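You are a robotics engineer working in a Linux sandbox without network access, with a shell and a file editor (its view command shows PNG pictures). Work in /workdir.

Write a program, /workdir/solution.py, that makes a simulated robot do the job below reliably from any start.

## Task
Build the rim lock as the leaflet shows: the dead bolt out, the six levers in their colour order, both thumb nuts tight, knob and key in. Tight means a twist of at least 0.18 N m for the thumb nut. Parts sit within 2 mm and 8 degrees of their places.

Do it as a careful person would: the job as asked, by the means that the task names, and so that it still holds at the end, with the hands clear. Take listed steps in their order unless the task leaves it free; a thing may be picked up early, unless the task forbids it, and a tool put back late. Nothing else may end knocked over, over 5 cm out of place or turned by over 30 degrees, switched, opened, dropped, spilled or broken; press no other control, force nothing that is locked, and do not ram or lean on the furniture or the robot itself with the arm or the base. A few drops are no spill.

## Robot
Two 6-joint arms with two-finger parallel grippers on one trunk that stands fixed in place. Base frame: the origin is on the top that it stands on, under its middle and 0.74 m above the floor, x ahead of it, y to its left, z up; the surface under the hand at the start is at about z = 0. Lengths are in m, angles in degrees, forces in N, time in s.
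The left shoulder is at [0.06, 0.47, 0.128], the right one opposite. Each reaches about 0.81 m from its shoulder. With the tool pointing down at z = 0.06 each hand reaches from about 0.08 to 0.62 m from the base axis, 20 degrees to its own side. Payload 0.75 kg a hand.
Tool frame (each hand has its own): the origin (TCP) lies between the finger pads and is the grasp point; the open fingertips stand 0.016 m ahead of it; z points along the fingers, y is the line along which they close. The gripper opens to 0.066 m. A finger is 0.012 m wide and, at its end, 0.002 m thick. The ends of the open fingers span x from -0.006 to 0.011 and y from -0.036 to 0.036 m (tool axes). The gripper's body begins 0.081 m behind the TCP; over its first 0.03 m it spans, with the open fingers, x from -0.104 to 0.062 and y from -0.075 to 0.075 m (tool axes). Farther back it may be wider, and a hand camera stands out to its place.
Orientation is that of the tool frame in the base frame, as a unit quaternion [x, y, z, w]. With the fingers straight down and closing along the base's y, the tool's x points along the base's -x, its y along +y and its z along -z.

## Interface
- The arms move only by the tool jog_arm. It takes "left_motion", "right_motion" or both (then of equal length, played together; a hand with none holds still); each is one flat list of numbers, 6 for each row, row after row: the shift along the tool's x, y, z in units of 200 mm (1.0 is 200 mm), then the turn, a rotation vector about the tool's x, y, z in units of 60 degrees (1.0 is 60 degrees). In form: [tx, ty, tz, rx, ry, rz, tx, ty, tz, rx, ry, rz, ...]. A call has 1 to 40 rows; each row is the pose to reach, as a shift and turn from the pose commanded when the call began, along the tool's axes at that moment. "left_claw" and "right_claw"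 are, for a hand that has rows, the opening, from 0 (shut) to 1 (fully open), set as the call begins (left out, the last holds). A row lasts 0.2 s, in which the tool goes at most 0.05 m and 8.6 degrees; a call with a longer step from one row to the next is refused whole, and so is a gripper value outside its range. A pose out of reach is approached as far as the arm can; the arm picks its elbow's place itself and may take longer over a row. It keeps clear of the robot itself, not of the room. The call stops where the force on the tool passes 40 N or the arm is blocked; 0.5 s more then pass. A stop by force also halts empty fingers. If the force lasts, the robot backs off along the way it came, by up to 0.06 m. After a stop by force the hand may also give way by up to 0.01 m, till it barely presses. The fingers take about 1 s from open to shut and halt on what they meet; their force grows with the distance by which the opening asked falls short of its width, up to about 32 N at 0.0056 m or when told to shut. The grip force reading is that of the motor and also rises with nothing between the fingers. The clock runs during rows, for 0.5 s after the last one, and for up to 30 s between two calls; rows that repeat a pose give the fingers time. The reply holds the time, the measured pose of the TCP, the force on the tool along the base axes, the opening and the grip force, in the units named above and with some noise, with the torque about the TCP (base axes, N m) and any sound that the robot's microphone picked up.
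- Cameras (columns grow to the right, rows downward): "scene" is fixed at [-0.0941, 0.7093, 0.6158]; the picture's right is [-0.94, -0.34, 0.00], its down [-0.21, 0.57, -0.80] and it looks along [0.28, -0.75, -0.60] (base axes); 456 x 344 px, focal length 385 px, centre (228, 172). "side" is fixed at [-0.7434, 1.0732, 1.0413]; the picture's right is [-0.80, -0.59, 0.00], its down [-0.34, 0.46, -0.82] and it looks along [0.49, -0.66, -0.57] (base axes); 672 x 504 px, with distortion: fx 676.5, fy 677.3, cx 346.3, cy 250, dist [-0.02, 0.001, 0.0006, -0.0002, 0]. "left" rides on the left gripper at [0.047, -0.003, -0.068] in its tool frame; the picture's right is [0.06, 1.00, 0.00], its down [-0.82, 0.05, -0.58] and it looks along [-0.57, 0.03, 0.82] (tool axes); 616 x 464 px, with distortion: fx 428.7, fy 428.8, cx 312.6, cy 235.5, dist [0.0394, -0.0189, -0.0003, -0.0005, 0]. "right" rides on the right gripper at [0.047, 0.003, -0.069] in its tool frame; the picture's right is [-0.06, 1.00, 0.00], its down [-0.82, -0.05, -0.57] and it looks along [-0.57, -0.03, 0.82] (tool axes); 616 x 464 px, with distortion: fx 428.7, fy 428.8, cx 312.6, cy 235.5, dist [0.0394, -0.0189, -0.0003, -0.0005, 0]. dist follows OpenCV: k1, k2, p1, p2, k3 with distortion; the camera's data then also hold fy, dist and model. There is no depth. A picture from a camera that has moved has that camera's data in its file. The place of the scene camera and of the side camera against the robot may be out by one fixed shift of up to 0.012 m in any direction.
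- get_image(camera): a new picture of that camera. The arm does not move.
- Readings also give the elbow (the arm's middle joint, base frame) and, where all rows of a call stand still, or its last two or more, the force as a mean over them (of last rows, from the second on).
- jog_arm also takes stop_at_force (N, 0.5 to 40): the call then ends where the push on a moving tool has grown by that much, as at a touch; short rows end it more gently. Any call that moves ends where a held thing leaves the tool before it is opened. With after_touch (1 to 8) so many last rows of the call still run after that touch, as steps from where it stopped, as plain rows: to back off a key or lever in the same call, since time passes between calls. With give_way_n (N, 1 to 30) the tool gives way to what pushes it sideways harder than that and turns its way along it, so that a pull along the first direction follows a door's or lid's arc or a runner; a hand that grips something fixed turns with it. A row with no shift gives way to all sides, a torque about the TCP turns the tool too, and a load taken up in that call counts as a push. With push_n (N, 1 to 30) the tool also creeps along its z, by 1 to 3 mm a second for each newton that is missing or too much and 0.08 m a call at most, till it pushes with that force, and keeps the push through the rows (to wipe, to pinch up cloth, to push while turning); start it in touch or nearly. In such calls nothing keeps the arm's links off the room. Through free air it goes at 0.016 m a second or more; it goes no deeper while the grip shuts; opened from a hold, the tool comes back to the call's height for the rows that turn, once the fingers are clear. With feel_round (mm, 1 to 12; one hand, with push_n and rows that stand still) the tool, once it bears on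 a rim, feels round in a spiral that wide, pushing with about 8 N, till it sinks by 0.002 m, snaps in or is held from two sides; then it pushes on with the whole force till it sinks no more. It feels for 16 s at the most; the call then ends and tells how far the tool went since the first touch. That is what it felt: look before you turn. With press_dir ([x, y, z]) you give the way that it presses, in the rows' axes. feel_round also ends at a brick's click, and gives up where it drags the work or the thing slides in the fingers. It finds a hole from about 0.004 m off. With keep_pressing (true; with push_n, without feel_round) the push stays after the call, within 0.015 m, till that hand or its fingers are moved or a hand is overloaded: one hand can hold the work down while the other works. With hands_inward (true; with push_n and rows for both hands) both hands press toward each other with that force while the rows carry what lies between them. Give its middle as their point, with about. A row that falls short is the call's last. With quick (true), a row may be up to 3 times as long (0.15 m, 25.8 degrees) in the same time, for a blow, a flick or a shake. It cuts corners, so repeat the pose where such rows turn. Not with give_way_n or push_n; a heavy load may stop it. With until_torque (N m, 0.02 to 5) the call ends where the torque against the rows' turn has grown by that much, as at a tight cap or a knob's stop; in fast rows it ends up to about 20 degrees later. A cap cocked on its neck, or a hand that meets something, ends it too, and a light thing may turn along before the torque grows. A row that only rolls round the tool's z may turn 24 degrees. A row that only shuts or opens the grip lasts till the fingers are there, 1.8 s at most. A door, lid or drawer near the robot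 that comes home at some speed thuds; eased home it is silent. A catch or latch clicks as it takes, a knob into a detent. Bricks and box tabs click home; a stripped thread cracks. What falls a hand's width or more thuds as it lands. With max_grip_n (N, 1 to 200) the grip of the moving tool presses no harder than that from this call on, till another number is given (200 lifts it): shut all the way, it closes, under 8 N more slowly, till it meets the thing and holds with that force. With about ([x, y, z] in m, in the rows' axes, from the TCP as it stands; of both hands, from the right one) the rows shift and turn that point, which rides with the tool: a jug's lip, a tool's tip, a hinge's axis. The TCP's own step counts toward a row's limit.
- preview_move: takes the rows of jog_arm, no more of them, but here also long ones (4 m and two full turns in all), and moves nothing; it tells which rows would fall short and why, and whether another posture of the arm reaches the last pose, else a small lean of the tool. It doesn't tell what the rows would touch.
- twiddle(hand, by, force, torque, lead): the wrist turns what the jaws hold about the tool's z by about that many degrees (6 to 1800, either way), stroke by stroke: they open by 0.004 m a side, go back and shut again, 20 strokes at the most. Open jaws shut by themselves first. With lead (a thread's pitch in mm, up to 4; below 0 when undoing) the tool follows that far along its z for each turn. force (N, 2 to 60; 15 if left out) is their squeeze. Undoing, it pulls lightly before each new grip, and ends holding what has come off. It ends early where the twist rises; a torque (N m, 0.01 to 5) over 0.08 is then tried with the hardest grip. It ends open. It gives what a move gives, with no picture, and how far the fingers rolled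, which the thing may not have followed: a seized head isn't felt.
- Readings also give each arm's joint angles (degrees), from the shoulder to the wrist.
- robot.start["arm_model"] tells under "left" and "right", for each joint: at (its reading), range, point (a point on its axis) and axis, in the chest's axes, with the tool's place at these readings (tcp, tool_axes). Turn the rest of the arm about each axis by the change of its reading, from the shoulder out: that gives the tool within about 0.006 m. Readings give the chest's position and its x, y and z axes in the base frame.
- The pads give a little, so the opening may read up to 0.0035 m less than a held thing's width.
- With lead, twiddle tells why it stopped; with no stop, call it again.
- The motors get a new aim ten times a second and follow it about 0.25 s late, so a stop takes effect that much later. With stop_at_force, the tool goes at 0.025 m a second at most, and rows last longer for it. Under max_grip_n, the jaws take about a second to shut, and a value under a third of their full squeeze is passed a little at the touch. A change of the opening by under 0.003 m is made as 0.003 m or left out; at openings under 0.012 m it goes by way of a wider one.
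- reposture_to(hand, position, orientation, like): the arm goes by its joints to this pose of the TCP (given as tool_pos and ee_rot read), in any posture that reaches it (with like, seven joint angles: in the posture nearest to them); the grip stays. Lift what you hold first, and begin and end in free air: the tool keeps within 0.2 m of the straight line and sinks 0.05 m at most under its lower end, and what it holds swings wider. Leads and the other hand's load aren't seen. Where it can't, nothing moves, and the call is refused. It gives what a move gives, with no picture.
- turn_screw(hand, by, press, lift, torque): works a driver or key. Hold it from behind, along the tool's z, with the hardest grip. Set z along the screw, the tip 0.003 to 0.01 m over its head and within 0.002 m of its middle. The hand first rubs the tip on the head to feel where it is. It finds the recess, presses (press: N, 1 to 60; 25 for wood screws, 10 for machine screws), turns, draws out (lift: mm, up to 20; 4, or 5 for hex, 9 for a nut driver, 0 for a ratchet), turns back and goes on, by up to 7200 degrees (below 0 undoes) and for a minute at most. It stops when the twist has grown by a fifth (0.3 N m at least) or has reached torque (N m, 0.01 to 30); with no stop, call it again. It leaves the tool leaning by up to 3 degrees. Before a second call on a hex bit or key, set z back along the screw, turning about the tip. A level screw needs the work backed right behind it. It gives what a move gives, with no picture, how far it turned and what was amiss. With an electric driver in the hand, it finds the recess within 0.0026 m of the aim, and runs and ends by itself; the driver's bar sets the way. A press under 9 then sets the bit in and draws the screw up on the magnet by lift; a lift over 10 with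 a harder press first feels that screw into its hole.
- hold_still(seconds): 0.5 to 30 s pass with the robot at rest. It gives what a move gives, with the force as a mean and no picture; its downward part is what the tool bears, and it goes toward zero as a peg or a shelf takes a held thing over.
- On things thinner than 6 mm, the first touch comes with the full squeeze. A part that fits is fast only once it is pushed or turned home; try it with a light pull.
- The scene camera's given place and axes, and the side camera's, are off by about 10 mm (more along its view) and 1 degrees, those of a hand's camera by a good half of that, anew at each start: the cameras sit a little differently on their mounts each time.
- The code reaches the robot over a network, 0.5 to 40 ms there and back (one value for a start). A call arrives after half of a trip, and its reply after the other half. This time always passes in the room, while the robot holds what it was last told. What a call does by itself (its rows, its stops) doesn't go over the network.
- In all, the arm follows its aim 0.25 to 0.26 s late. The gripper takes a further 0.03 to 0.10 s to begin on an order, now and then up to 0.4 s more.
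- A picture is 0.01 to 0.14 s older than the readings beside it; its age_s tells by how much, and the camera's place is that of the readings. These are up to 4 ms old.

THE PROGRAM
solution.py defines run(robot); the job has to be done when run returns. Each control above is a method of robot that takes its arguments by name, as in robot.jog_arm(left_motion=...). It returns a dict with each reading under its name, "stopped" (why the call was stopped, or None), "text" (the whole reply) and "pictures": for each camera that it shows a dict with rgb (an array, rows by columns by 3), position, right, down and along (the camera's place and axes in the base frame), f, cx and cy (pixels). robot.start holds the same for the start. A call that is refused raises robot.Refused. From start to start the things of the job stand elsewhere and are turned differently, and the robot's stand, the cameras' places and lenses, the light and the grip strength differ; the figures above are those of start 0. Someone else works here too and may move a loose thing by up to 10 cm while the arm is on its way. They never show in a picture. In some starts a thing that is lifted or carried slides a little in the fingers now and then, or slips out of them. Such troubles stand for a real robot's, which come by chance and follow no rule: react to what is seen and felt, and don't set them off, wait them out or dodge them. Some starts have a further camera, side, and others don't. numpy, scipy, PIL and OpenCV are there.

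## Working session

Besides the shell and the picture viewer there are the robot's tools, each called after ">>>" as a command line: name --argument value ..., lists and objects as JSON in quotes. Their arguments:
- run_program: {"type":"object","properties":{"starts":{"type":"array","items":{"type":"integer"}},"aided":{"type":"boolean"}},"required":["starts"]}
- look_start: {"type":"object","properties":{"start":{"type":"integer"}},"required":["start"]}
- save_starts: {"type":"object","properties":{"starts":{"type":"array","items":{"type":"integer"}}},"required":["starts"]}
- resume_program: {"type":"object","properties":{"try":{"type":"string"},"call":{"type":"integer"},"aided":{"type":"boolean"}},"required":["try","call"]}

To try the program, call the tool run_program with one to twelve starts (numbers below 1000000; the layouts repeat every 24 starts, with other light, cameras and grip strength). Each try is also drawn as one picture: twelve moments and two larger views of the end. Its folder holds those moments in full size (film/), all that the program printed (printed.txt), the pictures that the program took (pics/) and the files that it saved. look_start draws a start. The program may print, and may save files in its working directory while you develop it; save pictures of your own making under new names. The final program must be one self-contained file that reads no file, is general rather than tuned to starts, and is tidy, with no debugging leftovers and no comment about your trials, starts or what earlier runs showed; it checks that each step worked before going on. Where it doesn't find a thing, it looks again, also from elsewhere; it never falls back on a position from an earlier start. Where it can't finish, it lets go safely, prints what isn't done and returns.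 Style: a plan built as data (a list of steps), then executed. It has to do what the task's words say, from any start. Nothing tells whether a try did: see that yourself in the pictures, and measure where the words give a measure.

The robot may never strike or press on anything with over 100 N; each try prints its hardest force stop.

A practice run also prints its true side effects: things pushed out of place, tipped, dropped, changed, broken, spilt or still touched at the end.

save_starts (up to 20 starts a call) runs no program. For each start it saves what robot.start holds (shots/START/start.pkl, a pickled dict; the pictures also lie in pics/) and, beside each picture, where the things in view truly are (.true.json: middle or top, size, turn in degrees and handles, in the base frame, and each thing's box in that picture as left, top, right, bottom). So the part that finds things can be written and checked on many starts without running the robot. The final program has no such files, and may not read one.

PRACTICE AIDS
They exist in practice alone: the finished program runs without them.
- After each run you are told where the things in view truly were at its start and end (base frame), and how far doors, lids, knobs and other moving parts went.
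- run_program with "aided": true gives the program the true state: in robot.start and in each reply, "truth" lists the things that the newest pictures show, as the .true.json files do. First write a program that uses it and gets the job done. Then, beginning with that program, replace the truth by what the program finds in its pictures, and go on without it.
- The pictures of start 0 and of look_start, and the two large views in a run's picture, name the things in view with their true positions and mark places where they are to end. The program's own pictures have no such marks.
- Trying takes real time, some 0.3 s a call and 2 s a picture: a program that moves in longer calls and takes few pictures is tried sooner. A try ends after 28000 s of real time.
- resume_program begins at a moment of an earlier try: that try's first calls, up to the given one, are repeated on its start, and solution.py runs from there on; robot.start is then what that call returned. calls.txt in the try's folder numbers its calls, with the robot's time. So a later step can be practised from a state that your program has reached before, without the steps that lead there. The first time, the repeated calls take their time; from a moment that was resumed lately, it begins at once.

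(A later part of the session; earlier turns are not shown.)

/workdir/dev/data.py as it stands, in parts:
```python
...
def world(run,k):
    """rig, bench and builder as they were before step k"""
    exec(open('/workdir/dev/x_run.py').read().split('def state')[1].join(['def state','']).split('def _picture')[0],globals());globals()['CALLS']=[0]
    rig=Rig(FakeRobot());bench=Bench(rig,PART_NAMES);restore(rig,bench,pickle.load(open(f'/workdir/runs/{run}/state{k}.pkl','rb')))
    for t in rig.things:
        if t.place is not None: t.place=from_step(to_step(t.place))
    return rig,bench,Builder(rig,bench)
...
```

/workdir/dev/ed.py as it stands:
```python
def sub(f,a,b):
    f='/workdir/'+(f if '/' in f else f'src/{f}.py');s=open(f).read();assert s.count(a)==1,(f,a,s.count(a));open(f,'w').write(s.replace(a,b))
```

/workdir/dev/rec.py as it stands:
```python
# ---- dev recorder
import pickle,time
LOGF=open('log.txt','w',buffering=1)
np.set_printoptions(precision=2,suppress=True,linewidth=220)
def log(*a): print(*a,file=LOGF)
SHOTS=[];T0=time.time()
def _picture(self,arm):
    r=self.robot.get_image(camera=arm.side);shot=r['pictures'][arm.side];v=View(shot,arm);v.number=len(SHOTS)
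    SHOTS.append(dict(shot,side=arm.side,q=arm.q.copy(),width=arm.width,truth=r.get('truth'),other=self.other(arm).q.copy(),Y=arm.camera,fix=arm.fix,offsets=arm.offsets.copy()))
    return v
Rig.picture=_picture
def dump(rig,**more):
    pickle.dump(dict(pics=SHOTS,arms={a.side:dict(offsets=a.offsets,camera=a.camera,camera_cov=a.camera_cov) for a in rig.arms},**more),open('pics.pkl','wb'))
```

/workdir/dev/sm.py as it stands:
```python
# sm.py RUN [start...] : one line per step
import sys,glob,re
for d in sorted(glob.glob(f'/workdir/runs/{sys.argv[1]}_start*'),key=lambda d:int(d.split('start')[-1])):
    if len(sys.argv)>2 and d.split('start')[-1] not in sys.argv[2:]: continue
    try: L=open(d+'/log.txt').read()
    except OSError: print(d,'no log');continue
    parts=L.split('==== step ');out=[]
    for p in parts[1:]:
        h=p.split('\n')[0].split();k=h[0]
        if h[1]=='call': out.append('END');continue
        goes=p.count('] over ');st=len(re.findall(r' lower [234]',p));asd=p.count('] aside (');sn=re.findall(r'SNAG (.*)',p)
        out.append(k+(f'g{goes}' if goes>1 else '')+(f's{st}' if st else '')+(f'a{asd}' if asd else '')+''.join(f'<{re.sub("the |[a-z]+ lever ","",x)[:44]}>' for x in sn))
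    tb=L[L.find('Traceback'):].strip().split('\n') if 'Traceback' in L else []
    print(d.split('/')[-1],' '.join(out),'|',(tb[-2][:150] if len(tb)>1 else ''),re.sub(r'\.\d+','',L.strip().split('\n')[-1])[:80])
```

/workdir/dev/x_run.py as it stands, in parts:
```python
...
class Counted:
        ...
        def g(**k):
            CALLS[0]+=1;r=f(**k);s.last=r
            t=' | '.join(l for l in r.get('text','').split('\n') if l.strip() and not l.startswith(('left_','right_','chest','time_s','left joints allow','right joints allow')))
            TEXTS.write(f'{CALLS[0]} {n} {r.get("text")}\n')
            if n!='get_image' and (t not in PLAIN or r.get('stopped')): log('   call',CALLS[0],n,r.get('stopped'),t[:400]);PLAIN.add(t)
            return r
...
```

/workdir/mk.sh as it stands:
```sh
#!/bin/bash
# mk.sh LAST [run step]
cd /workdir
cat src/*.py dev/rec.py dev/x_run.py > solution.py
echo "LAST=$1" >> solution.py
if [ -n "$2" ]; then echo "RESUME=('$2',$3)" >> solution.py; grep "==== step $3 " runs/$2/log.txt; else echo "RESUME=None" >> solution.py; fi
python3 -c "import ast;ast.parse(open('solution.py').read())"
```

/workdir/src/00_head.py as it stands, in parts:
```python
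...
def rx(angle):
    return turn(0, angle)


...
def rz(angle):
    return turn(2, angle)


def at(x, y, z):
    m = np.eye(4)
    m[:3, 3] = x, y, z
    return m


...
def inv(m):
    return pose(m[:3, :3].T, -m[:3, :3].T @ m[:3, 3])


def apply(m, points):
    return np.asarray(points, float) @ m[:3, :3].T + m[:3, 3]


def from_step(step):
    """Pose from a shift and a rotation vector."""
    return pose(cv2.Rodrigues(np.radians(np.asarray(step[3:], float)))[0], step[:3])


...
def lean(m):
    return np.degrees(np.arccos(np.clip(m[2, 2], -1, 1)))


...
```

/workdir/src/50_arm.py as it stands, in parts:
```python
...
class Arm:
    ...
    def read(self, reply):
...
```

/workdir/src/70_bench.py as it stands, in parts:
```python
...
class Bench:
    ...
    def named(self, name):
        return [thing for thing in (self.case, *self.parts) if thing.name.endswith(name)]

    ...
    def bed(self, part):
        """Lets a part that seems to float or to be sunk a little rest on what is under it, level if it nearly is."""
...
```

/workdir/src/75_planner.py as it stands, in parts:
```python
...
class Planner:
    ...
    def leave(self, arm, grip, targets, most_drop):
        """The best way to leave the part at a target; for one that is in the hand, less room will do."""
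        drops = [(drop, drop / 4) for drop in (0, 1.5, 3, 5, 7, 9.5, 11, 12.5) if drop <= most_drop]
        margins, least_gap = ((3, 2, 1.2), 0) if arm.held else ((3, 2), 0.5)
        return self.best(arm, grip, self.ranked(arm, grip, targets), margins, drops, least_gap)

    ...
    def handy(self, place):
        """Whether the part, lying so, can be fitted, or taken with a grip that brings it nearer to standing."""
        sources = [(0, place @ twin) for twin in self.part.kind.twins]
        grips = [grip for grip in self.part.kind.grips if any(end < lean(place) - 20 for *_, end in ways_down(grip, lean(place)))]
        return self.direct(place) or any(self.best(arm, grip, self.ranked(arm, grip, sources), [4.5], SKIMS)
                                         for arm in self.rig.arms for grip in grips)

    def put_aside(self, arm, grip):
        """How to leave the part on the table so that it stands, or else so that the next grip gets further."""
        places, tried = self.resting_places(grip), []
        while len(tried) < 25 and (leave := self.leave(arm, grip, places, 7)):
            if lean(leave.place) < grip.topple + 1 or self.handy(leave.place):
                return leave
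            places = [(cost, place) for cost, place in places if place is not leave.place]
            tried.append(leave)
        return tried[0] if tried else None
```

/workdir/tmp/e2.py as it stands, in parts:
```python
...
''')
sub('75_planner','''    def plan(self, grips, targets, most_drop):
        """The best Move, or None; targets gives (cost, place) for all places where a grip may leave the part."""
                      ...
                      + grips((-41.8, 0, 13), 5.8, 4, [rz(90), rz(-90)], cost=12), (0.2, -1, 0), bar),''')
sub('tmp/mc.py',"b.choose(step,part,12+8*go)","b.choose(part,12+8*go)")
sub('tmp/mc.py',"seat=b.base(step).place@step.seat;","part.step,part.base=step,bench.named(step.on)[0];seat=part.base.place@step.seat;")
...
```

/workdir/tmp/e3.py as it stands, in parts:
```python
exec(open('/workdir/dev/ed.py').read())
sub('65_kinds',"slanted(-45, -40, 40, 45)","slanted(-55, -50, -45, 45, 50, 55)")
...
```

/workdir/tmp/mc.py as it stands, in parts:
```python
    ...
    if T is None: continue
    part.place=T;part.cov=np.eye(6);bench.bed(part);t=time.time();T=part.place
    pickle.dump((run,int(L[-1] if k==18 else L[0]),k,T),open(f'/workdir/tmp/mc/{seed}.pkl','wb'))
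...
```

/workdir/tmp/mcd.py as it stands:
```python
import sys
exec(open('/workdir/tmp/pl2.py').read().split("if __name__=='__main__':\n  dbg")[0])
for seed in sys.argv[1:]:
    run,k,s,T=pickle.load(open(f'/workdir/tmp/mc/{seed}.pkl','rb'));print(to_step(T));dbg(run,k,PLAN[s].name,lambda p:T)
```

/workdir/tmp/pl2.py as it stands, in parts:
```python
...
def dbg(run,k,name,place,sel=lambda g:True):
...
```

```bash
cd /workdir && export OMP_NUM_THREADS=1 OPENBLAS_NUM_THREADS=1; cat > tmp/t1.py <<'EOF'
exec(open('/workdir/tmp/pl2.py').read().split("if __name__=='__main__':\n  dbg")[0])
dbg('023_start4',19,'key',lambda p:from_step([298.91,86.72,3.42,100.88,-37.28,97.13]),lambda g:g.slant<60)
rig,bench,b=world('023_start4',19);part=bench.named('key')[0];part.place=T=from_step([298.91,86.72,3.42,100.88,-37.28,97.13]);part.cov=np.eye(6);bench.bed(part);print(lean(T),lean(part.place),apply(T,[(0,13.9,49),(0,-13.9,49)]))
EOF
python3 tmp/t1.py | cut -c1-200;  python3 tmp/mcd.py 58 88 | cut -c1-200 | grep -v left | head -30
```

```text
key 28
   left pitch 45 [10.  0. 60.] [(45, None, '-52.5 leaflet/17')] leave (31.5, 88, 1.5)
   right pitch 45 [10.  0. 60.] [(45, 12.0, '-52.5 leaflet/17')] leave (30.6, 88, 1.5)
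   left pitch -45 [15. -0. 55.] [(45, None, '-1.2 stand/7')] leave (30.5, 88, 1.5)
   right pitch -45 [15. -0. 55.] [(45, 12.0, '-1.2 stand/7')] leave (30.5, 88, 1.5)
   left pitch 50 [11.  0. 59.] [(40, None, '-44.7 leaflet/17')] leave (29.5, 88, 0)
   right pitch 50 [11.  0. 59.] [(40, 12.0, '-44.7 leaflet/17')] leave (29.5, 88, 0)
   left pitch -50 [15. -0. 54.] [(40, None, '-0.9 stand/7')] leave (29.5, 88, 0)
   right pitch -50 [15. -0. 54.] [(40, 12.0, '-0.9 stand/7')] leave (29.5, 88, 0)
   left pitch 55 [12.  0. 58.] [(35, None, '-36.1 leaflet/17')] leave (28.6, 88, 0)
   right pitch 55 [12.  0. 58.] [(35, 12.0, '-36.1 leaflet/17')] leave (28.6, 88, 0)
   left pitch -55 [16. -0. 52.] [(35, None, '-0.5 stand/7')] leave (28.5, 88, 0)
   right pitch -55 [16. -0. 52.] [(35, 12.0, '-0.5 stand/7')] leave (28.5, 88, 0)
90.08423079231298 90.08423079231298 [[323.35  42.05   4.55]
 [343.12  61.45   2.14]]
[207.13  13.16  22.4   21.9   47.35  45.54]
latch spring 15
   right pitch 0 [-4.  0. 14.] [(42, 3.0, '-7.3 case/4'), (42, 8.0, '-8.3 case/11')] leave (0.7, 0, 0)
   right pitch -25 [-9.  0. 12.] [(28, -3.0, '-5.8 latch/2'), (38, -2.0, '-7.9 latch/2')] leave (1.8, 8, 0)
   right pitch 25 [ 3.  0. 15.] [(28, 33.0, '-6.0 latch/9'), (38, 33.0, '-7.9 latch/9')] leave (1.6, 8, 0)
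   right pitch -50 [-13.   0.   6.] [(30, -6.0, '-6.9 latch/2'), (37, 6.0, '-8.5 latch/2')] leave (4.1, 20, 0)
   right pitch 50 [ 9.  0. 12.] [(30, 30.0, '-6.6 latch/9'), (37, 29.0, '-8.3 latch/9')] leave (4.0, 20, 0)
   right pitch 0 [-13.   0.  14.] [(42, 2.0, '-5.1 latch/0'), (42, 3.0, '-11.5 case/10')] leave (0.8, 0, 0)
   right pitch -25 [-18.   0.  12.] [(28, -4.0, '-5.8 latch/0'), (38, -1.0, '-6.3 latch/1')] leave (1.7, 8, 0)
   right pitch 25 [-6.  0. 15.] [(28, 31.0, '-9.2 case/10'), (38, 31.0, '-11.2 case/11')] leave (1.9, 12, 0)
   right pitch -50 [-22.   0.   6.] [(30, -6.0, '-5.6 latch/0'), (37, 6.0, '-6.4 latch/1')] leave (4.1, 20, 0)
   right pitch 50 [-0.  0. 12.] [(30, 30.0, '-6.8 latch/10'), (37, 29.0, '-10.0 case/11')] leave (4.3, 20, 1.5)
   right pitch 0 [ 5.  0. 14.] [(42, 5.0, '-9.7 case/3'), (42, 11.0, '-5.1 latch/8')] leave (0.6, 0, 0)
   right pitch -25 [-0.  0. 12.] [(28, -3.0, '-6.4 case/3'), (38, -2.0, '-10.5 case/4')] leave (2.1, 12, 0)
   right pitch 25 [12.  0. 15.] [(28, 35.0, '-5.5 latch/7'), (38, 35.0, '-6.3 latch/8')] leave (1.6, 8, 0)
   right pitch -50 [-4.  0.  6.] [(30, -6.0, '-7.4 latch/3'), (37, 6.0, '-9.8 latch/3')] leave (4.5, 20, 1.5)
   right pitch 50 [18.  0. 12.] [(30, 30.0, '-5.2 latch/7'), (37, 29.0, '-6.3 latch/8')] leave (4.0, 20, 0)
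[160.31 -40.65  15.42  32.02  15.98  51.65]
latch spring 15
   right pitch 0 [-4.  0. 14.] [(23, 1.0, '-6.5 dead bolt/2'), (23, 47.0, '-6.5 dead bolt/9')] leave (0.7, 0, 0)
   right pitch -25 [-9.  0. 12.] [(33, 30.0, '-7.7 case/13'), (33, 12.0, '-10.4 case/4')] leave (1.8, 8, 0)
   right pitch 25 [ 3.  0. 15.] [(33, -7.0, '-5.8 dead bolt/3'), (33, 14.0, '-7.7 case/11')] leave (1.6, 8, 0)
   right pitch -50 [-13.   0.   6.] [(54, 2.0, '-23.0 case/13'), (54, 14.0, '-30.1 parts board/17')] leave (4.1, 20, 0)
   right pitch 50 [ 9.  0. 12.] [(54, -2.0, '-22.0 case/6'), (54, 10.0, '-16.4 parts board/14')] leave (4.0, 20, 0)
   right pitch 0 [-13.   0.  14.] [(23, 1.0, '-6.6 case/9'), (23, 46.0, '-6.5 dead bolt/10')] leave (0.8, 0, 0)
   right pitch -25 [-18.   0.  12.] [(33, 29.0, '-9.6 green lever/10'), (33, 11.0, '-9.6 case/9')] leave (1.7, 8, 0)
   right pitch 25 [-6.  0. 15.] [(33, -2.0, '-7.3 dead bolt/3'), (33, 14.0, '-7.4 dead bolt/10')] leave (1.9, 12, 0)
   right pitch -50 [-22.   0.   6.] [(54, -1.0, '-27.9 case/13'), (54, 15.0, '-30.1 parts board/17')] leave (4.1, 20, 0)
   right pitch 50 [-0.  0. 12.] [(54, -3.0, '-16.6 case/6'), (54, 11.0, '-10.8 parts board/14')] leave (4.3, 20, 1.5)
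   right pitch 0 [ 5.  0. 14.] [(23, 0.0, '-6.5 dead bolt/3'), (23, 49.0, '-6.5 dead bolt/10')] leave (0.6, 0, 0)
```

```bash
cd /workdir && export OMP_NUM_THREADS=1 OPENBLAS_NUM_THREADS=1; cat > tmp/e4.py <<'EOF'
exec(open('/workdir/dev/ed.py').read())
sub('75_planner','''            if lean(leave.place) < grip.topple + 1 or self.handy(leave.place):
''','''            spot = at(*leave.place[:3, 3])
            if lean(leave.place) < grip.topple + 1 or all(self.handy(spot @ rz(a) @ inv(spot) @ leave.place) for a in (-12, 12)):
''')
sub('tmp/mc.py',"    part.place=T;part.cov=np.eye(6)","    if k==12: T=T@rx(np.degrees(np.arctan2(-T[2,1],T[2,2])))\n    part.place=T;part.cov=np.eye(6)")
EOF
python3 tmp/e4.py; pkill -f mc.py; (timeout 550 python3 tmp/mc.py "[208,58,88,150,161,*range(300,450)]" > tmp/mc_a.txt 2>&1 &) ; timeout 550 python3 tmp/mc.py "range(450,600)" > tmp/mc_b.txt 2>&1; sleep 5; cat tmp/mc_[ab].txt | wc -l; head -5 tmp/mc_a.txt | cut -c1-200; grep -h -E "DEAD|Error" tmp/mc_[ab].txt | cut -c1-220
```

```text
212
208 t4 key f0.74 [129. -48.  25.] low7 lean124 aside r c33 w6.8 take(12,0,t34) leave(13,1.5,t2,l88) > direct r c11 w27.8 take(42,2,t35) leave(34,0,t55,l0) 5s
58 t4 latch spring f0.99 [207.  13.  22.] low11 lean30 direct l c7 w9 take(12,2,t30) leave(15,0,t12,l12) gap-0.2 5s
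88 t4 latch spring f0.76 [160. -41.  15.] low11 lean0 direct r c5 w9 take(14,1,t12) leave(15,0,t12,l12) gap-2.3 12s
150 t4 latch spring f1.00 [216.  19.  20.] low11 lean17 direct r c4 w9 take(12,0,t17) leave(15,0,t12,l12) gap-0.6 7s
161 16 latch spring f0.79 [138.  42.  24.] low11 lean41 aside l c14 w9 take(23,1,t19) leave(15,0,t17,l8) > direct l c1 w9 take(23,0,t0) leave(15,0,t12,l12) 5s
370 t4 packing washer f0.92 [164.  15.  12.] low11 lean0 DEAD 22s
539 16 red lever f0.42 [163. -91.   5.] low0 lean21 DEAD 3s
563 16 red lever f1.00 [114.  -4.  23.] low11 lean28 DEAD 3s
574 t4 black lever f0.94 [203.  21.  28.] low15 lean28 DEAD 5s
```

```bash
cd /workdir && pkill -f mc.py; ./mk.sh 99
```

```text
(no output)
```

>>> run_program --starts '[26,29,31,33,46,41]' --aided true

```text
start 26: the program ran to its end; ended at 3684 s after 2362 calls; force stops 0; side effects: none; picture: runs/027_start26/film.png
truly, at the start (base frame, m): dead bolt middle [0.02, -0.191, 0.031], turned -93.0 degrees; red-marked lever middle [0.087, 0.204, 0.021], turned -97.0 degrees; white-marked lever middle [0.042, 0.308, 0.021], turned -97.0 degrees; blue-marked lever middle [0.145, 0.197, 0.021], turned -97.0 degrees; black-marked lever middle [0.099, 0.301, 0.021], turned -97.0 degrees; green-marked lever middle [0.029, 0.211, 0.021], turned -97.0 degrees; purple-marked lever middle [0.157, 0.294, 0.021], turned -97.0 degrees; packing washer middle [0.132, -0.295, 0.022], turned -93.0 degrees; key bush middle [0.353, -0.256, 0.005], turned -7.0 degrees; latch bolt middle [0.076, -0.195, 0.029], turned -93.0 degrees; knob follower middle [0.211, -0.398, 0.012], turned 121.0 degrees; latch spring middle [0.014, -0.297, 0.016], turned 177.0 degrees; rim lock cover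 middle [0.29, 0.251, 0.03], turned -78.0 degrees; door knob middle [0.334, -0.355, 0.034], turned 165.0 degrees; pipe key middle [0.136, -0.229, 0.042], turned -93.0 degrees; thumb nut middle [0.298, 0.033, 0.007], turned 67.0 degrees
truly, at the end (base frame, m): dead bolt middle [0.176, -0.026, 0.022], turned -90.0 degrees; red-marked lever middle [0.179, 0.005, 0.015], turned -88.0 degrees; white-marked lever middle [0.179, 0.004, 0.018], turned -88.0 degrees; blue-marked lever middle [0.179, 0.004, 0.02], turned -88.0 degrees; black-marked lever middle [0.179, 0.004, 0.022], turned -88.0 degrees; green-marked lever middle [0.179, 0.004, 0.025], turned -88.0 degrees; purple-marked lever middle [0.179, 0.005, 0.027], turned -90.0 degrees; packing washer middle [0.176, 0.024, 0.03], turned -81.0 degrees; key bush middle [0.152, -0.008, 0.016], turned 123.0 degrees; latch bolt middle [0.211, -0.04, 0.02], turned -91.0 degrees; knob follower middle [0.21, -0.014, 0.021], turned -91.0 degrees; latch spring middle [0.211, 0.019, 0.023], turned 0.0 degrees; rim lock cover middle [0.182, -0.009, 0.041], turned -89.0 degrees; door knob middle [0.334, -0.355, 0.034], turned 165.0 degrees; pipe key middle [0.315, -0.026, 0.003], turned -102.0 degrees; thumb nut middle [0.149, 0.038, 0.042], turned -78.0 degrees
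thumb nut: the arm was stopped: stopped in row 2 (left hand): the held thing left the tool; the commanded pose is now the measured one
thumb nut: the arm was stopped: stopped in row 5 (left hand): the held thing left the tool; the commanded pose is now the measured one
thumb nut: the nut does not show between the fingers
thumb nut: the arm was stopped: stopped in row 9 (left hand): the held thing left the tool; the commanded pose is now the measured one
thumb nut: the arm was stopped: stopped in row 9 (left hand): the held thing left the tool; the commanded pose is now the measured one
thumb nut: the arm was stopped: stopped in row 4 (left hand): the held thing left the tool; the commanded pose is now the measured one
thumb nut: the arm was stopped: stopped in row 9 (left hand): the held thing left the tool; the commanded pose is now the measured one
thumb nut: the arm was stopped: stopped in row 9 (left hand): the held thing left the tool; the commanded pose is now the measured one
key: the key does not go in
key: the key does not go in
key: the key does not go in
key: the key sat badly in the fingers
key: the key does not go in
key: the key does not go in
key: the key does not go in
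key: the key sat badly in the fingers

start 29: the program ran to its end; ended at 1525 s after 950 calls; force stops 0; side effects: none; picture: runs/027_start29/film.png
truly, at the start (base frame, m): dead bolt middle [0.042, -0.192, 0.031], turned -101.0 degrees; red-marked lever middle [0.106, 0.196, 0.021], turned -92.0 degrees; white-marked lever middle [0.051, 0.296, 0.021], turned -92.0 degrees; blue-marked lever middle [0.164, 0.194, 0.021], turned -92.0 degrees; black-marked lever middle [0.109, 0.294, 0.021], turned -92.0 degrees; green-marked lever middle [0.048, 0.198, 0.021], turned -92.0 degrees; purple-marked lever middle [0.167, 0.292, 0.021], turned -92.0 degrees; packing washer middle [0.139, -0.31, 0.022], turned -101.0 degrees; key bush middle [0.386, -0.184, 0.005], turned 87.0 degrees; latch bolt middle [0.097, -0.204, 0.029], turned -101.0 degrees; knob follower middle [0.282, -0.353, 0.024], turned 139.0 degrees; latch spring middle [0.022, -0.297, 0.016], turned 169.0 degrees; rim lock cover middle [0.297, 0.209, 0.03], turned -88.0 degrees; door knob middle [0.338, -0.011, 0.034], turned -155.0 degrees; pipe key middle [0.152, -0.245, 0.042], turned -101.0 degrees; thumb nut middle [0.387, -0.288, 0.007], turned 167.0 degrees
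truly, at the end (base frame, m): dead bolt middle [0.177, -0.027, 0.022], turned -90.0 degrees; red-marked lever middle [0.179, 0.004, 0.015], turned -92.0 degrees; white-marked lever middle [0.179, 0.004, 0.018], turned -92.0 degrees; blue-marked lever middle [0.179, 0.004, 0.02], turned -91.0 degrees; black-marked lever middle [0.179, 0.004, 0.022], turned -91.0 degrees; green-marked lever middle [0.179, 0.004, 0.025], turned -91.0 degrees; purple-marked lever middle [0.179, 0.004, 0.027], turned -91.0 degrees; packing washer middle [0.177, 0.024, 0.03], turned -60.0 degrees; key bush middle [0.153, -0.008, 0.016], turned -142.0 degrees; latch bolt middle [0.211, -0.04, 0.02], turned -90.0 degrees; knob follower middle [0.211, -0.015, 0.021], turned -92.0 degrees; latch spring middle [0.211, 0.02, 0.024], turned 1.0 degrees; rim lock cover middle [0.183, -0.01, 0.041], turned -90.0 degrees; door knob middle [0.211, -0.018, 0.048], turned 178.0 degrees; pipe key middle [0.153, -0.008, 0.05], turned -90.0 degrees; thumb nut middle [0.15, 0.038, 0.042], turned -169.0 degrees
follower: the follower is not where it was
key: the key does not go in

start 31: the program ran to its end; ended at 1789 s after 979 calls; force stops 0; side effects: none; picture: runs/027_start31/film.png
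truly, at the start (base frame, m): dead bolt middle [0.069, -0.201, 0.031], turned -95.0 degrees; red-marked lever middle [0.092, 0.188, 0.021], turned -77.0 degrees; white-marked lever middle [0.013, 0.27, 0.021], turned -77.0 degrees; blue-marked lever middle [0.149, 0.202, 0.021], turned -77.0 degrees; black-marked lever middle [0.07, 0.284, 0.021], turned -77.0 degrees; green-marked lever middle [0.036, 0.175, 0.021], turned -77.0 degrees; purple-marked lever middle [0.126, 0.297, 0.021], turned -77.0 degrees; packing washer middle [0.179, -0.307, 0.022], turned -95.0 degrees; key bush middle [0.338, -0.401, 0.005], turned -82.0 degrees; latch bolt middle [0.125, -0.206, 0.029], turned -95.0 degrees; knob follower middle [0.341, -0.207, 0.012], turned 140.0 degrees; latch spring middle [0.061, -0.306, 0.016], turned 175.0 degrees; rim lock cover middle [0.286, 0.183, 0.03], turned -102.0 degrees; door knob middle [0.143, -0.12, 0.018], turned -70.0 degrees; pipe key middle [0.185, -0.24, 0.042], turned -95.0 degrees; thumb nut middle [0.418, -0.237, 0.007], turned 167.0 degrees
truly, at the end (base frame, m): dead bolt middle [0.142, 0.012, 0.029], turned -129.0 degrees; red-marked lever middle [0.163, 0.034, 0.022], turned -128.0 degrees; white-marked lever middle [0.163, 0.033, 0.024], turned -128.0 degrees; blue-marked lever middle [0.163, 0.033, 0.026], turned -128.0 degrees; black-marked lever middle [0.164, 0.033, 0.029], turned -127.0 degrees; green-marked lever middle [0.164, 0.033, 0.031], turned -127.0 degrees; purple-marked lever middle [0.164, 0.033, 0.034], turned -127.0 degrees; packing washer middle [0.174, 0.049, 0.037], turned -106.0 degrees; key bush middle [0.134, 0.04, 0.026], turned 28.0 degrees; latch bolt middle [0.16, -0.021, 0.025], turned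 -129.0 degrees; knob follower middle [0.176, -0.002, 0.023], turned -136.0 degrees; latch spring middle [0.198, 0.025, 0.026], turned -41.0 degrees; rim lock cover middle [0.159, 0.018, 0.047], turned -129.0 degrees; door knob middle [0.143, -0.12, 0.018], turned -69.0 degrees; pipe key middle [0.185, -0.24, 0.042], turned -95.0 degrees; thumb nut middle [0.418, -0.237, 0.007], turned 167.0 degrees
thumb nut: the nut does not show between the fingers
thumb nut: the arm was stopped: stopped in row 8 (right hand): the held thing left the tool; the commanded pose is now the measured one
thumb nut: the arm was stopped: stopped in row 9 (right hand): the held thing left the tool; the commanded pose is now the measured one
thumb nut: the arm was stopped: stopped in row 9 (right hand): the held thing left the tool; the commanded pose is now the measured one
thumb nut: the arm was stopped: stopped in row 9 (right hand): the held thing left the tool; the commanded pose is now the measured one
thumb nut: the arm was stopped: stopped in row 8 (right hand): the held thing left the tool; the commanded pose is now the measured one
thumb nut: the arm was stopped: stopped in row 9 (right hand): the held thing left the tool; the commanded pose is now the measured one
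thumb nut: the arm was stopped: stopped in row 9 (right hand): the held thing left the tool; the commanded pose is now the measured one
thumb nut: the arm was stopped: stopped in row 5 (right hand): the held thing left the tool; the commanded pose is now the measured one
thumb nut: the thumb nut is not where it was
thumb nut: the arm was stopped: stopped in row 6 (right hand): the held thing left the tool; the commanded pose is now the measured one

start 33: the program ran to its end; ended at 1109 s after 682 calls; force stops 0; side effects: none; picture: runs/027_start33/film.png
truly, at the start (base frame, m): dead bolt middle [0.057, -0.205, 0.031], turned -90.0 degrees; red-marked lever middle [0.106, 0.182, 0.021], turned -89.0 degrees; white-marked lever middle [0.047, 0.279, 0.021], turned -89.0 degrees; blue-marked lever middle [0.164, 0.182, 0.021], turned -89.0 degrees; black-marked lever middle [0.105, 0.279, 0.021], turned -89.0 degrees; green-marked lever middle [0.048, 0.181, 0.021], turned -89.0 degrees; purple-marked lever middle [0.163, 0.28, 0.021], turned -89.0 degrees; packing washer middle [0.175, -0.302, 0.022], turned -90.0 degrees; key bush middle [0.357, -0.279, 0.005], turned -178.0 degrees; latch bolt middle [0.113, -0.205, 0.029], turned -90.0 degrees; knob follower middle [-0.011, -0.211, 0.012], turned -64.0 degrees; latch spring middle [0.058, -0.311, 0.016], turned -180.0 degrees; rim lock cover middle [0.288, 0.239, 0.03], turned -80.0 degrees; door knob middle [0.239, -0.113, 0.013], turned -57.0 degrees; pipe key middle [0.175, -0.235, 0.042], turned -90.0 degrees; thumb nut middle [0.345, -0.007, 0.007], turned -105.0 degrees
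truly, at the end (base frame, m): dead bolt middle [0.177, -0.026, 0.022], turned -90.0 degrees; red-marked lever middle [0.179, 0.004, 0.015], turned -91.0 degrees; white-marked lever middle [0.179, 0.004, 0.018], turned -91.0 degrees; blue-marked lever middle [0.179, 0.004, 0.02], turned -91.0 degrees; black-marked lever middle [0.18, 0.004, 0.022], turned -90.0 degrees; green-marked lever middle [0.18, 0.004, 0.025], turned -90.0 degrees; purple-marked lever middle [0.179, 0.004, 0.027], turned -90.0 degrees; packing washer middle [0.177, 0.024, 0.03], turned -82.0 degrees; key bush middle [0.153, -0.008, 0.016], turned 154.0 degrees; latch bolt middle [0.211, -0.04, 0.02], turned -90.0 degrees; knob follower middle [0.211, -0.015, 0.021], turned -91.0 degrees; latch spring middle [0.211, 0.02, 0.023], turned 0.0 degrees; rim lock cover middle [0.184, -0.01, 0.041], turned -90.0 degrees; door knob middle [0.211, -0.019, 0.048], turned -2.0 degrees; pipe key middle [0.153, -0.008, 0.05], turned -89.0 degrees; thumb nut middle [0.15, 0.038, 0.042], turned -104.0 degrees

start 46: the program ran to its end; ended at 1316 s after 779 calls; force stops 0; side effects: none; picture: runs/027_start46/film.png
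truly, at the start (base frame, m): dead bolt middle [0.274, 0.229, 0.031], turned 103.0 degrees; red-marked lever middle [0.214, -0.206, 0.021], turned 79.0 degrees; white-marked lever middle [0.253, -0.313, 0.021], turned 79.0 degrees; blue-marked lever middle [0.157, -0.195, 0.021], turned 79.0 degrees; black-marked lever middle [0.196, -0.302, 0.021], turned 79.0 degrees; green-marked lever middle [0.271, -0.217, 0.021], turned 79.0 degrees; purple-marked lever middle [0.139, -0.291, 0.021], turned 79.0 degrees; latch bolt middle [0.219, 0.217, 0.029], turned 103.0 degrees; knob follower middle [0.068, 0.275, 0.012], turned 139.0 degrees; rim lock cover middle [0.018, -0.197, 0.03], turned 82.0 degrees; door knob middle [-0.035, 0.272, 0.034], turned -150.0 degrees; pipe key middle [0.152, 0.232, 0.042], turned 103.0 degrees; thumb nut middle [0.244, 0.083, 0.007], turned -42.0 degrees; thumb nut middle [-0.065, 0.188, 0.007], turned 178.0 degrees; bolt board middle [0.211, 0.251, 0.025], turned 103.0 degrees; lever board middle [0.209, -0.245, 0.011], turned 79.0 degrees
truly, at the end (base frame, m): dead bolt middle [0.122, 0.025, 0.022], turned 90.0 degrees; red-marked lever middle [0.119, -0.006, 0.015], turned 92.0 degrees; white-marked lever middle [0.119, -0.006, 0.018], turned 92.0 degrees; blue-marked lever middle [0.119, -0.006, 0.02], turned 92.0 degrees; black-marked lever middle [0.119, -0.006, 0.022], turned 92.0 degrees; green-marked lever middle [0.119, -0.006, 0.025], turned 92.0 degrees; purple-marked lever middle [0.119, -0.006, 0.027], turned 91.0 degrees; latch bolt middle [0.088, 0.039, 0.02], turned 90.0 degrees; rim lock cover middle [0.116, 0.009, 0.041], turned 90.0 degrees; door knob middle [-0.035, 0.272, 0.034], turned -150.0 degrees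; pipe key middle [0.152, 0.232, 0.042], turned 103.0 degrees; thumb nut middle [0.149, 0.056, 0.042], turned -80.0 degrees; thumb nut middle [-0.065, 0.188, 0.007], turned 178.0 degrees; bolt board middle [0.211, 0.251, 0.025], turned 103.0 degrees; lever board middle [0.209, -0.245, 0.011], turned 79.0 degrees; nut board middle [0.017, 0.235, 0.008], turned 90.0 degrees
thumb nut: the nut does not show between the fingers
thumb nut: the arm was stopped: stopped in row 6 (left hand): the held thing left the tool; the commanded pose is now the measured one
thumb nut: the arm was stopped: stopped in row 9 (left hand): the held thing left the tool; the commanded pose is now the measured one
thumb nut: the nut does not show between the fingers
thumb nut: the arm was stopped: stopped in row 9 (left hand): the held thing left the tool; the commanded pose is now the measured one
thumb nut: the arm was stopped: stopped in row 9 (left hand): the held thing left the tool; the commanded pose is now the measured one
thumb nut: the arm was stopped: stopped in row 9 (left hand): the held thing left the tool; the commanded pose is now the measured one
thumb nut: the arm was stopped: stopped in row 9 (left hand): the held thing left the tool; the commanded pose is now the measured one

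start 41: the program ran to its end; ended at 1514 s after 903 calls; force stops 0; side effects: none; picture: runs/027_start41/film.png
truly, at the start (base frame, m): dead bolt middle [0.032, -0.219, 0.031], turned -90.0 degrees; red-marked lever middle [0.082, 0.199, 0.021], turned -85.0 degrees; white-marked lever middle [0.015, 0.291, 0.021], turned -85.0 degrees; blue-marked lever middle [0.14, 0.204, 0.021], turned -85.0 degrees; black-marked lever middle [0.073, 0.296, 0.021], turned -85.0 degrees; green-marked lever middle [0.025, 0.193, 0.021], turned -85.0 degrees; purple-marked lever middle [0.131, 0.302, 0.021], turned -85.0 degrees; packing washer middle [0.149, -0.316, 0.022], turned -90.0 degrees; key bush middle [0.355, -0.071, 0.005], turned -75.0 degrees; latch bolt middle [0.088, -0.22, 0.029], turned -90.0 degrees; knob follower middle [-0.037, -0.318, 0.008], turned 88.0 degrees; latch spring middle [0.032, -0.325, 0.016], turned 180.0 degrees; rim lock cover middle [0.291, 0.251, 0.03], turned -73.0 degrees; door knob middle [0.206, -0.309, 0.034], turned -161.0 degrees; pipe key middle [0.15, -0.249, 0.042], turned -90.0 degrees; thumb nut middle [0.285, -0.075, 0.007], turned -128.0 degrees
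truly, at the end (base frame, m): dead bolt middle [0.177, -0.025, 0.022], turned -90.0 degrees; red-marked lever middle [0.18, 0.005, 0.015], turned -88.0 degrees; white-marked lever middle [0.18, 0.005, 0.018], turned -88.0 degrees; blue-marked lever middle [0.18, 0.005, 0.02], turned -88.0 degrees; black-marked lever middle [0.179, 0.005, 0.022], turned -90.0 degrees; green-marked lever middle [0.179, 0.005, 0.025], turned -90.0 degrees; purple-marked lever middle [0.179, 0.004, 0.027], turned -90.0 degrees; packing washer middle [0.176, 0.024, 0.03], turned -35.0 degrees; key bush middle [0.152, -0.008, 0.016], turned -126.0 degrees; latch bolt middle [0.21, -0.04, 0.02], turned -90.0 degrees; knob follower middle [0.211, -0.014, 0.021], turned -90.0 degrees; latch spring middle [0.032, -0.325, 0.016], turned 180.0 degrees; rim lock cover middle [0.183, -0.011, 0.041], turned -90.0 degrees; door knob middle [0.211, -0.018, 0.048], turned -89.0 degrees; pipe key middle [0.153, -0.009, 0.05], turned -90.0 degrees; thumb nut middle [0.15, -0.057, 0.042], turned -143.0 degrees
latch spring: the fingers did not close on the latch spring as they should
latch spring: the latch spring is not where it was
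latch spring: there is no way to take the latch spring
latch spring: the latch spring is not where it was
latch spring: there is no way to take the latch spring
latch spring: there is no free way for the right hand
latch spring: the latch spring is not where it was
latch spring: there is no way to take the latch spring
```

```bash
cd /workdir && python3 dev/sm.py 027 | cut -c1-330; sed -n '/==== step 17/,/==== step 18/p' runs/027_start31/log.txt | cut -c1-190 | head -70
```

```text
027_start26 0s2 1 2 3s1 4s2 5s2 6s1 7s2 8 9 10 11 12 13s1 14 15 16 17 18s2<arm was stopped: stopped in row 2 (left hand><arm was stopped: stopped in row 5 (left hand><nut does not show between fingers><arm was stopped: stopped in row 9 (left hand><arm was stopped: stopped in row 9 (left hand><arm was stopped: stopped in row 4 (l
027_start29 0 1 2 3s1 4 5 6 7 8 9 10s1 11 12 13s1<follower is not where it was> 14 15 16 17 18 19g8s24a1<key does not go in> 20s6 END |  cpu 106 real 4628
027_start31 0s1 1 2 3 4s3 5s1 6 7s1 8s3 9 10s1 11 12s1 13s1 14 15 16 17s1<nut does not show between fingers><arm was stopped: stopped in row 8 (right han><arm was stopped: stopped in row 9 (right han><arm was stopped: stopped in row 9 (right han><arm was stopped: stopped in row 9 (right han><arm was stopped: stopped in row 8 (ri
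027_start33 0 1 2s1 3 4 5s2 6s3 7 8 9 10 11 12s1 13 14 15 16 17 18 19s6 20s1 END |  cpu 99 real 2628
027_start41 0 1 2s2 3s1 4s2 5s2 6 7s1 8 9 10g2s6 11 12a3<fingers did not close on latch spring as the><latch spring is not where it was><there is no way to take latch spring><latch spring is not where it was><there is no way to take latch spring><there is no free way for right hand><latch spring is not where it was><there is no 
027_start46 0s1 1 2 3 4s2 5s3 6 7 8<GAVE UP> 9 10 11 12 13s2 14 15 16 17s1<nut does not show between fingers><arm was stopped: stopped in row 6 (left hand><arm was stopped: stopped in row 9 (left hand><nut does not show between fingers><arm was stopped: stopped in row 9 (left hand><arm was stopped: stopped in row 9 (left hand><a
==== step 17 thumb nut call 516 cpu 84 real 1164
[519 p88] inspect thumb nut 1 False False
[522 p89] inspect thumb nut 2 0.78 [ -26.02 -221.13    0.65   -0.15    0.34   -0.99]
[522 p89] move ('right', np.float64(0.0), 38.9, 0, 30.9, 0, 0, 0)
[522 p89] - None
[526 p90] thumb nut 0.82 174 [-0.12 -0.12  1.13 -0.79  0.01  1.12]
[529 p90] before grip [-0.23 -0.15  0.02  0.28 -0.48  0.44] 0 [-0.2 -2.3  0.7]
[531 p90] after grip [-0.86 -0.42  0.17  0.34 -0.65  0.49] 24.3
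[534 p91] in hand 0.69 0.68 0.69 126 [-0.18 -0.03  0.29  1.11  0.46  0.13]
[534 p91] case 0.58 287 [ 0.04 -0.78  0.12  0.07 -0.24 -0.16]
[538 p91] over [ -0.03  -0.07 -12.88  -0.39   0.77  -0.2 ] 0 31
[539 p91]   lower 0 [-0.44 -0.09 -9.11 -0.49  0.41 -0.17] [0.3 4.5 0.2]
[540 p91]   lower 0 [ 0.35 -0.11 -8.77 -0.52  0.24 -0.17] [1.3 0.7 0.4]
[541 p91]   lower 1 [ 0.78 -0.21 -8.71 -0.54  0.1  -0.16] [0.1 0.2 2.5]
[543 p91]   lower 2 [-0.78 -0.54 -6.49 -0.59  0.71  0.05] [ 0.2 -2.7 -0.9]
[544 p91]   lower 0 [-0.12 -0.23 -5.62 -0.52  0.6  -0.12] [ 0.6 -2.  -0.3]
[549 p92] thumb nut 0.54 174 [-0.14 -0.27 -0.21 -0.67  1.28 -0.08]
[551 p92] centred [-0.43  0.25  0.9  -0.35  0.55  0.21] [ 47.46 -32.73   6.93]
[555 p92] stroke 0 True 0.1 0.04 25.0 164.91 [ 0.6  0.4 -4.5]
[559 p93] thumb nut 0.55 174 [-0.12  0.05  0.16 -0.16  0.33 -0.04]
[559 p93] centred [-0.6   0.77  0.98 -0.24  0.34  0.03] [ 47.54 -32.63   6.39]
[563 p93] stroke 1 True 0.09 0.04 24.8 164.61 [ 1.1  1.2 -0.9]
[567 p94] thumb nut 0.58 174 [-0.12  0.24 -0.03 -0.08  0.19  0.  ]
[568 p94] centred [-0.08  0.09  1.25  0.1   0.43  0.19] [ 47.8  -32.57   5.66]
[572 p94] stroke 2 True 0.1 0.07 24.8 164.42 [0.4 0.2 1.5]
[576 p95] thumb nut 0.54 174 [ 0.12  0.1  -0.22 -0.05  0.23  0.11]
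[577 p95] centred [ 0.67 -0.48  0.57  0.2   0.74  0.09] [ 47.88 -32.71   4.74]
[581 p95] stroke 3 True 0.1 0.11 24.7 164.31 [ 0.3  1.  -0.2]
[585 p96] thumb nut 0.56 174 [-0.25  0.22  0.07 -0.09  0.14  0.02]
[585 p96] centred [ 0.97 -0.05  0.55  0.17  0.88  0.04] [ 48.15 -32.52   4.12]
[589 p96] stroke 4 True 0.08 0.08 24.3 164.61 [ 0.9  1.5 -0.2]
[593 p97] thumb nut 0.59 174 [-0.    0.09 -0.01 -0.12  0.16 -0.02]
[593 p97] centred [-0.88  0.83  0.98 -0.05  0.28  0.04] [ 48.24 -32.54   3.41]
[597 p97] stroke 5 True 0.08 0.08 24.3 164.7 [ 1.4  1.5 -1.2]
[601 p98] thumb nut 0.59 174 [-0.16  0.04 -0.28 -0.13  0.19 -0.01]
[602 p98] centred [-0.42 -0.16  0.32  0.48  0.45  0.2 ] [ 48.33 -32.39   2.44]
   call 606 jog_arm stopped in row 14 (right hand): the torque grew by the amount asked; the commanded pose is now the measured one stopped in row 14 (right hand): the torque grew by the amo
[607 p98] stroke 6 False 0.07 -0.01 24.3 -34.4 [1.4 1.4 1.6]
[608 p98]   tighten -32.19 1.07 0.32 24.5
[609 p98]   tighten -31.39 1.27 0.36 24.5
[610 p98]   tighten -30.39 1.27 0.32 24.5
[611 p98]   tighten -29.19 1.07 0.34 24.5
[612 p98]   tighten -28.1 0.98 0.38 24.5
[613 p98]   tighten -27.07 0.96 0.36 24.5
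[614 p98]   tighten -26.08 0.96 0.33 24.7
[615 p98]   tighten -25.38 1.26 0.34 24.7
[616 p98]   tighten -24.07 0.96 0.37 24.7
[617 p98]   tighten -23.01 0.89 0.33 24.7
[618 p98]   tighten -22.08 0.96 0.31 24.7
[619 p98]   tighten -20.99 0.88 0.33 24.8
[620 p98]   tighten -20.0 0.88 0.27 24.8
[621 p98]   tighten -19.07 0.95 0.28 24.8
[622 p98]   tighten -17.78 0.66 0.11 24.7
[623 p98]   tighten -14.5 0.39 0.16 24.5
[624 p98]   tighten -11.99 0.87 0.22 24.1
[625 p98]   tighten -10.98 0.86 0.24 24.1
[626 p98]   tighten -10.22 1.1 0.27 23.9
[627 p98]   tighten -8.89 0.77 0.26 23.9
[628 p98]   tighten -8.29 1.17 0.28 23.9
[629 p98]   tighten -7.1 0.98 0.38 23.9
[630 p98]   tighten -6.09 0.97 0.32 23.9
[631 p98]   tighten -4.99 0.87 0.37 23.9
[632 p98]   tighten -4.39 1.27 0.31 23.9
[633 p98]   tighten -3.41 1.29 0.36 23.9
[634 p98]   tighten -2.38 1.26 0.33 23.9
[635 p98]   tighten -1.4 1.28 0.37 23.9
[636 p98]   tighten -0.39 1.28 0.34 23.8
[637 p98]   tighten 1.0 0.88 0.2 23.6
[638 p98]   tighten 1.71 1.17 0.25 23.6
[639 p98]   tighten 3.4 0.48 0.12 22.9
```

```bash
cd /workdir && sed -n '/==== step 17/,/==== step 19/p' runs/027_start46/log.txt | cut -c1-170 | head -50; echo; sed -n '/==== step 17/,/==== step 19/p' runs/027_start26/log.txt | grep -n SNAG | head -3;  tail -12 runs/027_start46/log.txt | cut -c1-200
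```

```text
==== step 17 thumb nut call 501 cpu 114 real 1021
[504 p123] inspect thumb nut 1 False False
[506 p124] inspect thumb nut 2 0.8 [240.09  82.76   0.22  -0.31   0.49  -2.31]
[506 p124] move ('left', np.float64(0.0), 38.9, 0, 30.9, 0, 0, 0)
[506 p124] - None
[510 p125] thumb nut 0.84 174 [ 0.67 -0.28 -0.18 -0.27 -0.49 -0.03]
[514 p125] before grip [-0.23  0.56  0.39  0.12 -0.02 -0.03] 0 [ 1.2 -1.8  0.4]
[516 p125] after grip [-0.38  0.21  0.45  0.25 -0.04 -0.09] 24.4
[519 p126] in hand 0.69 0.69 0.69 128 [-1.02  0.3  -0.13 -0.13  0.37 -0.01]
[519 p126] case 0.44 301 [-0.24 -0.88 -1.01  0.08  0.17  0.38]
[524 p126] over [  1.31   0.38 -13.18  -0.45   1.04   0.09] 0 31
[525 p126]   lower 0 [-0.43 -0.3  -9.49 -0.55  1.07  0.13] [ 0.  -3.5  1.3]
[526 p126]   lower 0 [ 0.89 -0.17 -8.94 -0.5   0.76  0.15] [ 0.2 -0.1  0.1]
[527 p126]   lower 1 [ 0.15 -0.11 -7.52 -0.54  1.07  0.15] [-0.6  1.4  0.1]
[529 p126]   lower 2 [ 0.23 -0.22 -6.75 -0.57  1.13  0.13] [-0.1  0.2  0.5]
[534 p127] thumb nut 0.68 174 [ 0.75  0.61 -0.19 -1.13 -0.16  0.05]
[535 p127] centred [0.57 0.42 0.89 0.37 1.28 0.14] [ 48.51 -32.44   7.55]
[539 p127] stroke 0 True 0.05 0.07 24.2 164.7 [ 0.2 -1.6 -0.2]
[543 p128] thumb nut 0.65 174 [ 0.24  0.11 -0.16 -0.18 -0.09 -0.03]
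[546 p128] centred [ 0.08 -0.38  0.44  0.29  1.38 -0.02] [ 48.68 -32.65   6.69]
[550 p128] stroke 1 True 0.08 0.11 24.4 164.51 [ 0.4  0.9 -0.2]
[554 p129] thumb nut 0.65 174 [ 0.42 -0.37 -0.17  0.    0.02 -0.11]
[554 p129] centred [ 0.11 -0.98  0.93  0.29  1.34 -0.01] [ 48.42 -33.16   5.83]
[558 p129] stroke 2 True 0.09 0.07 24.2 164.67 [-0.4 -0.8 -0.4]
[562 p130] thumb nut 0.64 174 [-0.28 -0.11  0.17 -0.12 -0.05 -0.05]
[563 p130] centred [ 0.49 -0.84 -1.03  0.35  1.6  -0.08] [ 48.25 -32.91   5.3 ]
[567 p130] stroke 3 True 0.06 0.05 24.2 164.2 [-0.8  0.7 -0.1]
[571 p131] thumb nut 0.64 174 [-0.52  0.3  -0.06 -0.04  0.02 -0.05]
[571 p131] centred [-0.24 -0.29 -0.47  0.39  1.43 -0.  ] [ 48.4  -32.34   4.54]
[575 p131] stroke 4 True 0.07 0.03 24.2 165.0 [-0.9  0.8  0.4]
[579 p132] thumb nut 0.65 174 [0.34 0.03 0.01 0.03 0.04 0.02]
[579 p132] centred [-1.02  0.64  0.16  0.14  1.26 -0.01] [ 48.52 -32.66   3.85]
[583 p132] stroke 5 True 0.09 0.04 24.2 164.9 [-0.3  0.1  0.8]
[587 p133] thumb nut 0.63 174 [ 0.56 -0.51 -0.07 -0.04 -0.01 -0.  ]
[588 p133] centred [-0.36  0.25  0.63  0.08  1.35  0.04] [ 48.17 -33.34   3.09]
   call 592 jog_arm stopped in row 13 (left hand): the torque grew by the amount asked; the commanded pose is now the measured one stopped in row 13 (left hand): the torq
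[593 p133] stroke 6 False 0.09 0.07 24.2 -46.42 [-0.6  1.   0.8]
[594 p133]   tighten -44.31 1.05 0.32 24.4
[595 p133]   tighten -43.02 0.76 0.36 24.4
[596 p133]   tighten -42.09 0.83 0.36 24.4
[597 p133]   tighten -41.32 1.06 0.33 24.4
[598 p133]   tighten -40.01 0.76 0.31 24.4
[599 p133]   tighten -38.9 0.64 0.32 24.6
[600 p133]   tighten -38.1 0.84 0.29 24.6
[601 p133]   tighten -36.79 0.54 0.36 24.6
[602 p133]   tighten -35.89 0.63 0.32 24.6
[603 p133]   tighten -34.92 0.66 0.27 24.6
[604 p133]   tighten -34.11 0.85 0.27 24.6
[605 p133]   tighten -32.6 0.34 0.3 24.6
[606 p133]   tighten -31.61 0.35 0.24 24.6

110:[658 p102] SNAG the arm was stopped: stopped in row 2 (left hand): the held thing left the tool; the commanded pose is now the measured one
159:[742 p108] SNAG the arm was stopped: stopped in row 5 (left hand): the held thing left the tool; the commanded pose is now the measured one
166:[766 p112] SNAG the nut does not show between the fingers
[772 p156] SNAG the arm was stopped: stopped in row 9 (left hand): the held thing left the tool; the commanded pose is now the measured one
Traceback (most recent call last):
  File "solution.py", line 2435, in run
    try: b.carry_out(step)
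         ~~~~~~~~~~~^^^^^^
  File "solution.py", line 2269, in carry_out
    raise Lost(f"the {step.name} could not be fitted")
<run_path>.Lost: the thumb nut could not be fitted

[772 p156] SNAG GAVE UP
==== step 21 call 772
cpu 152.909324614 real 2380.8579964637756
```

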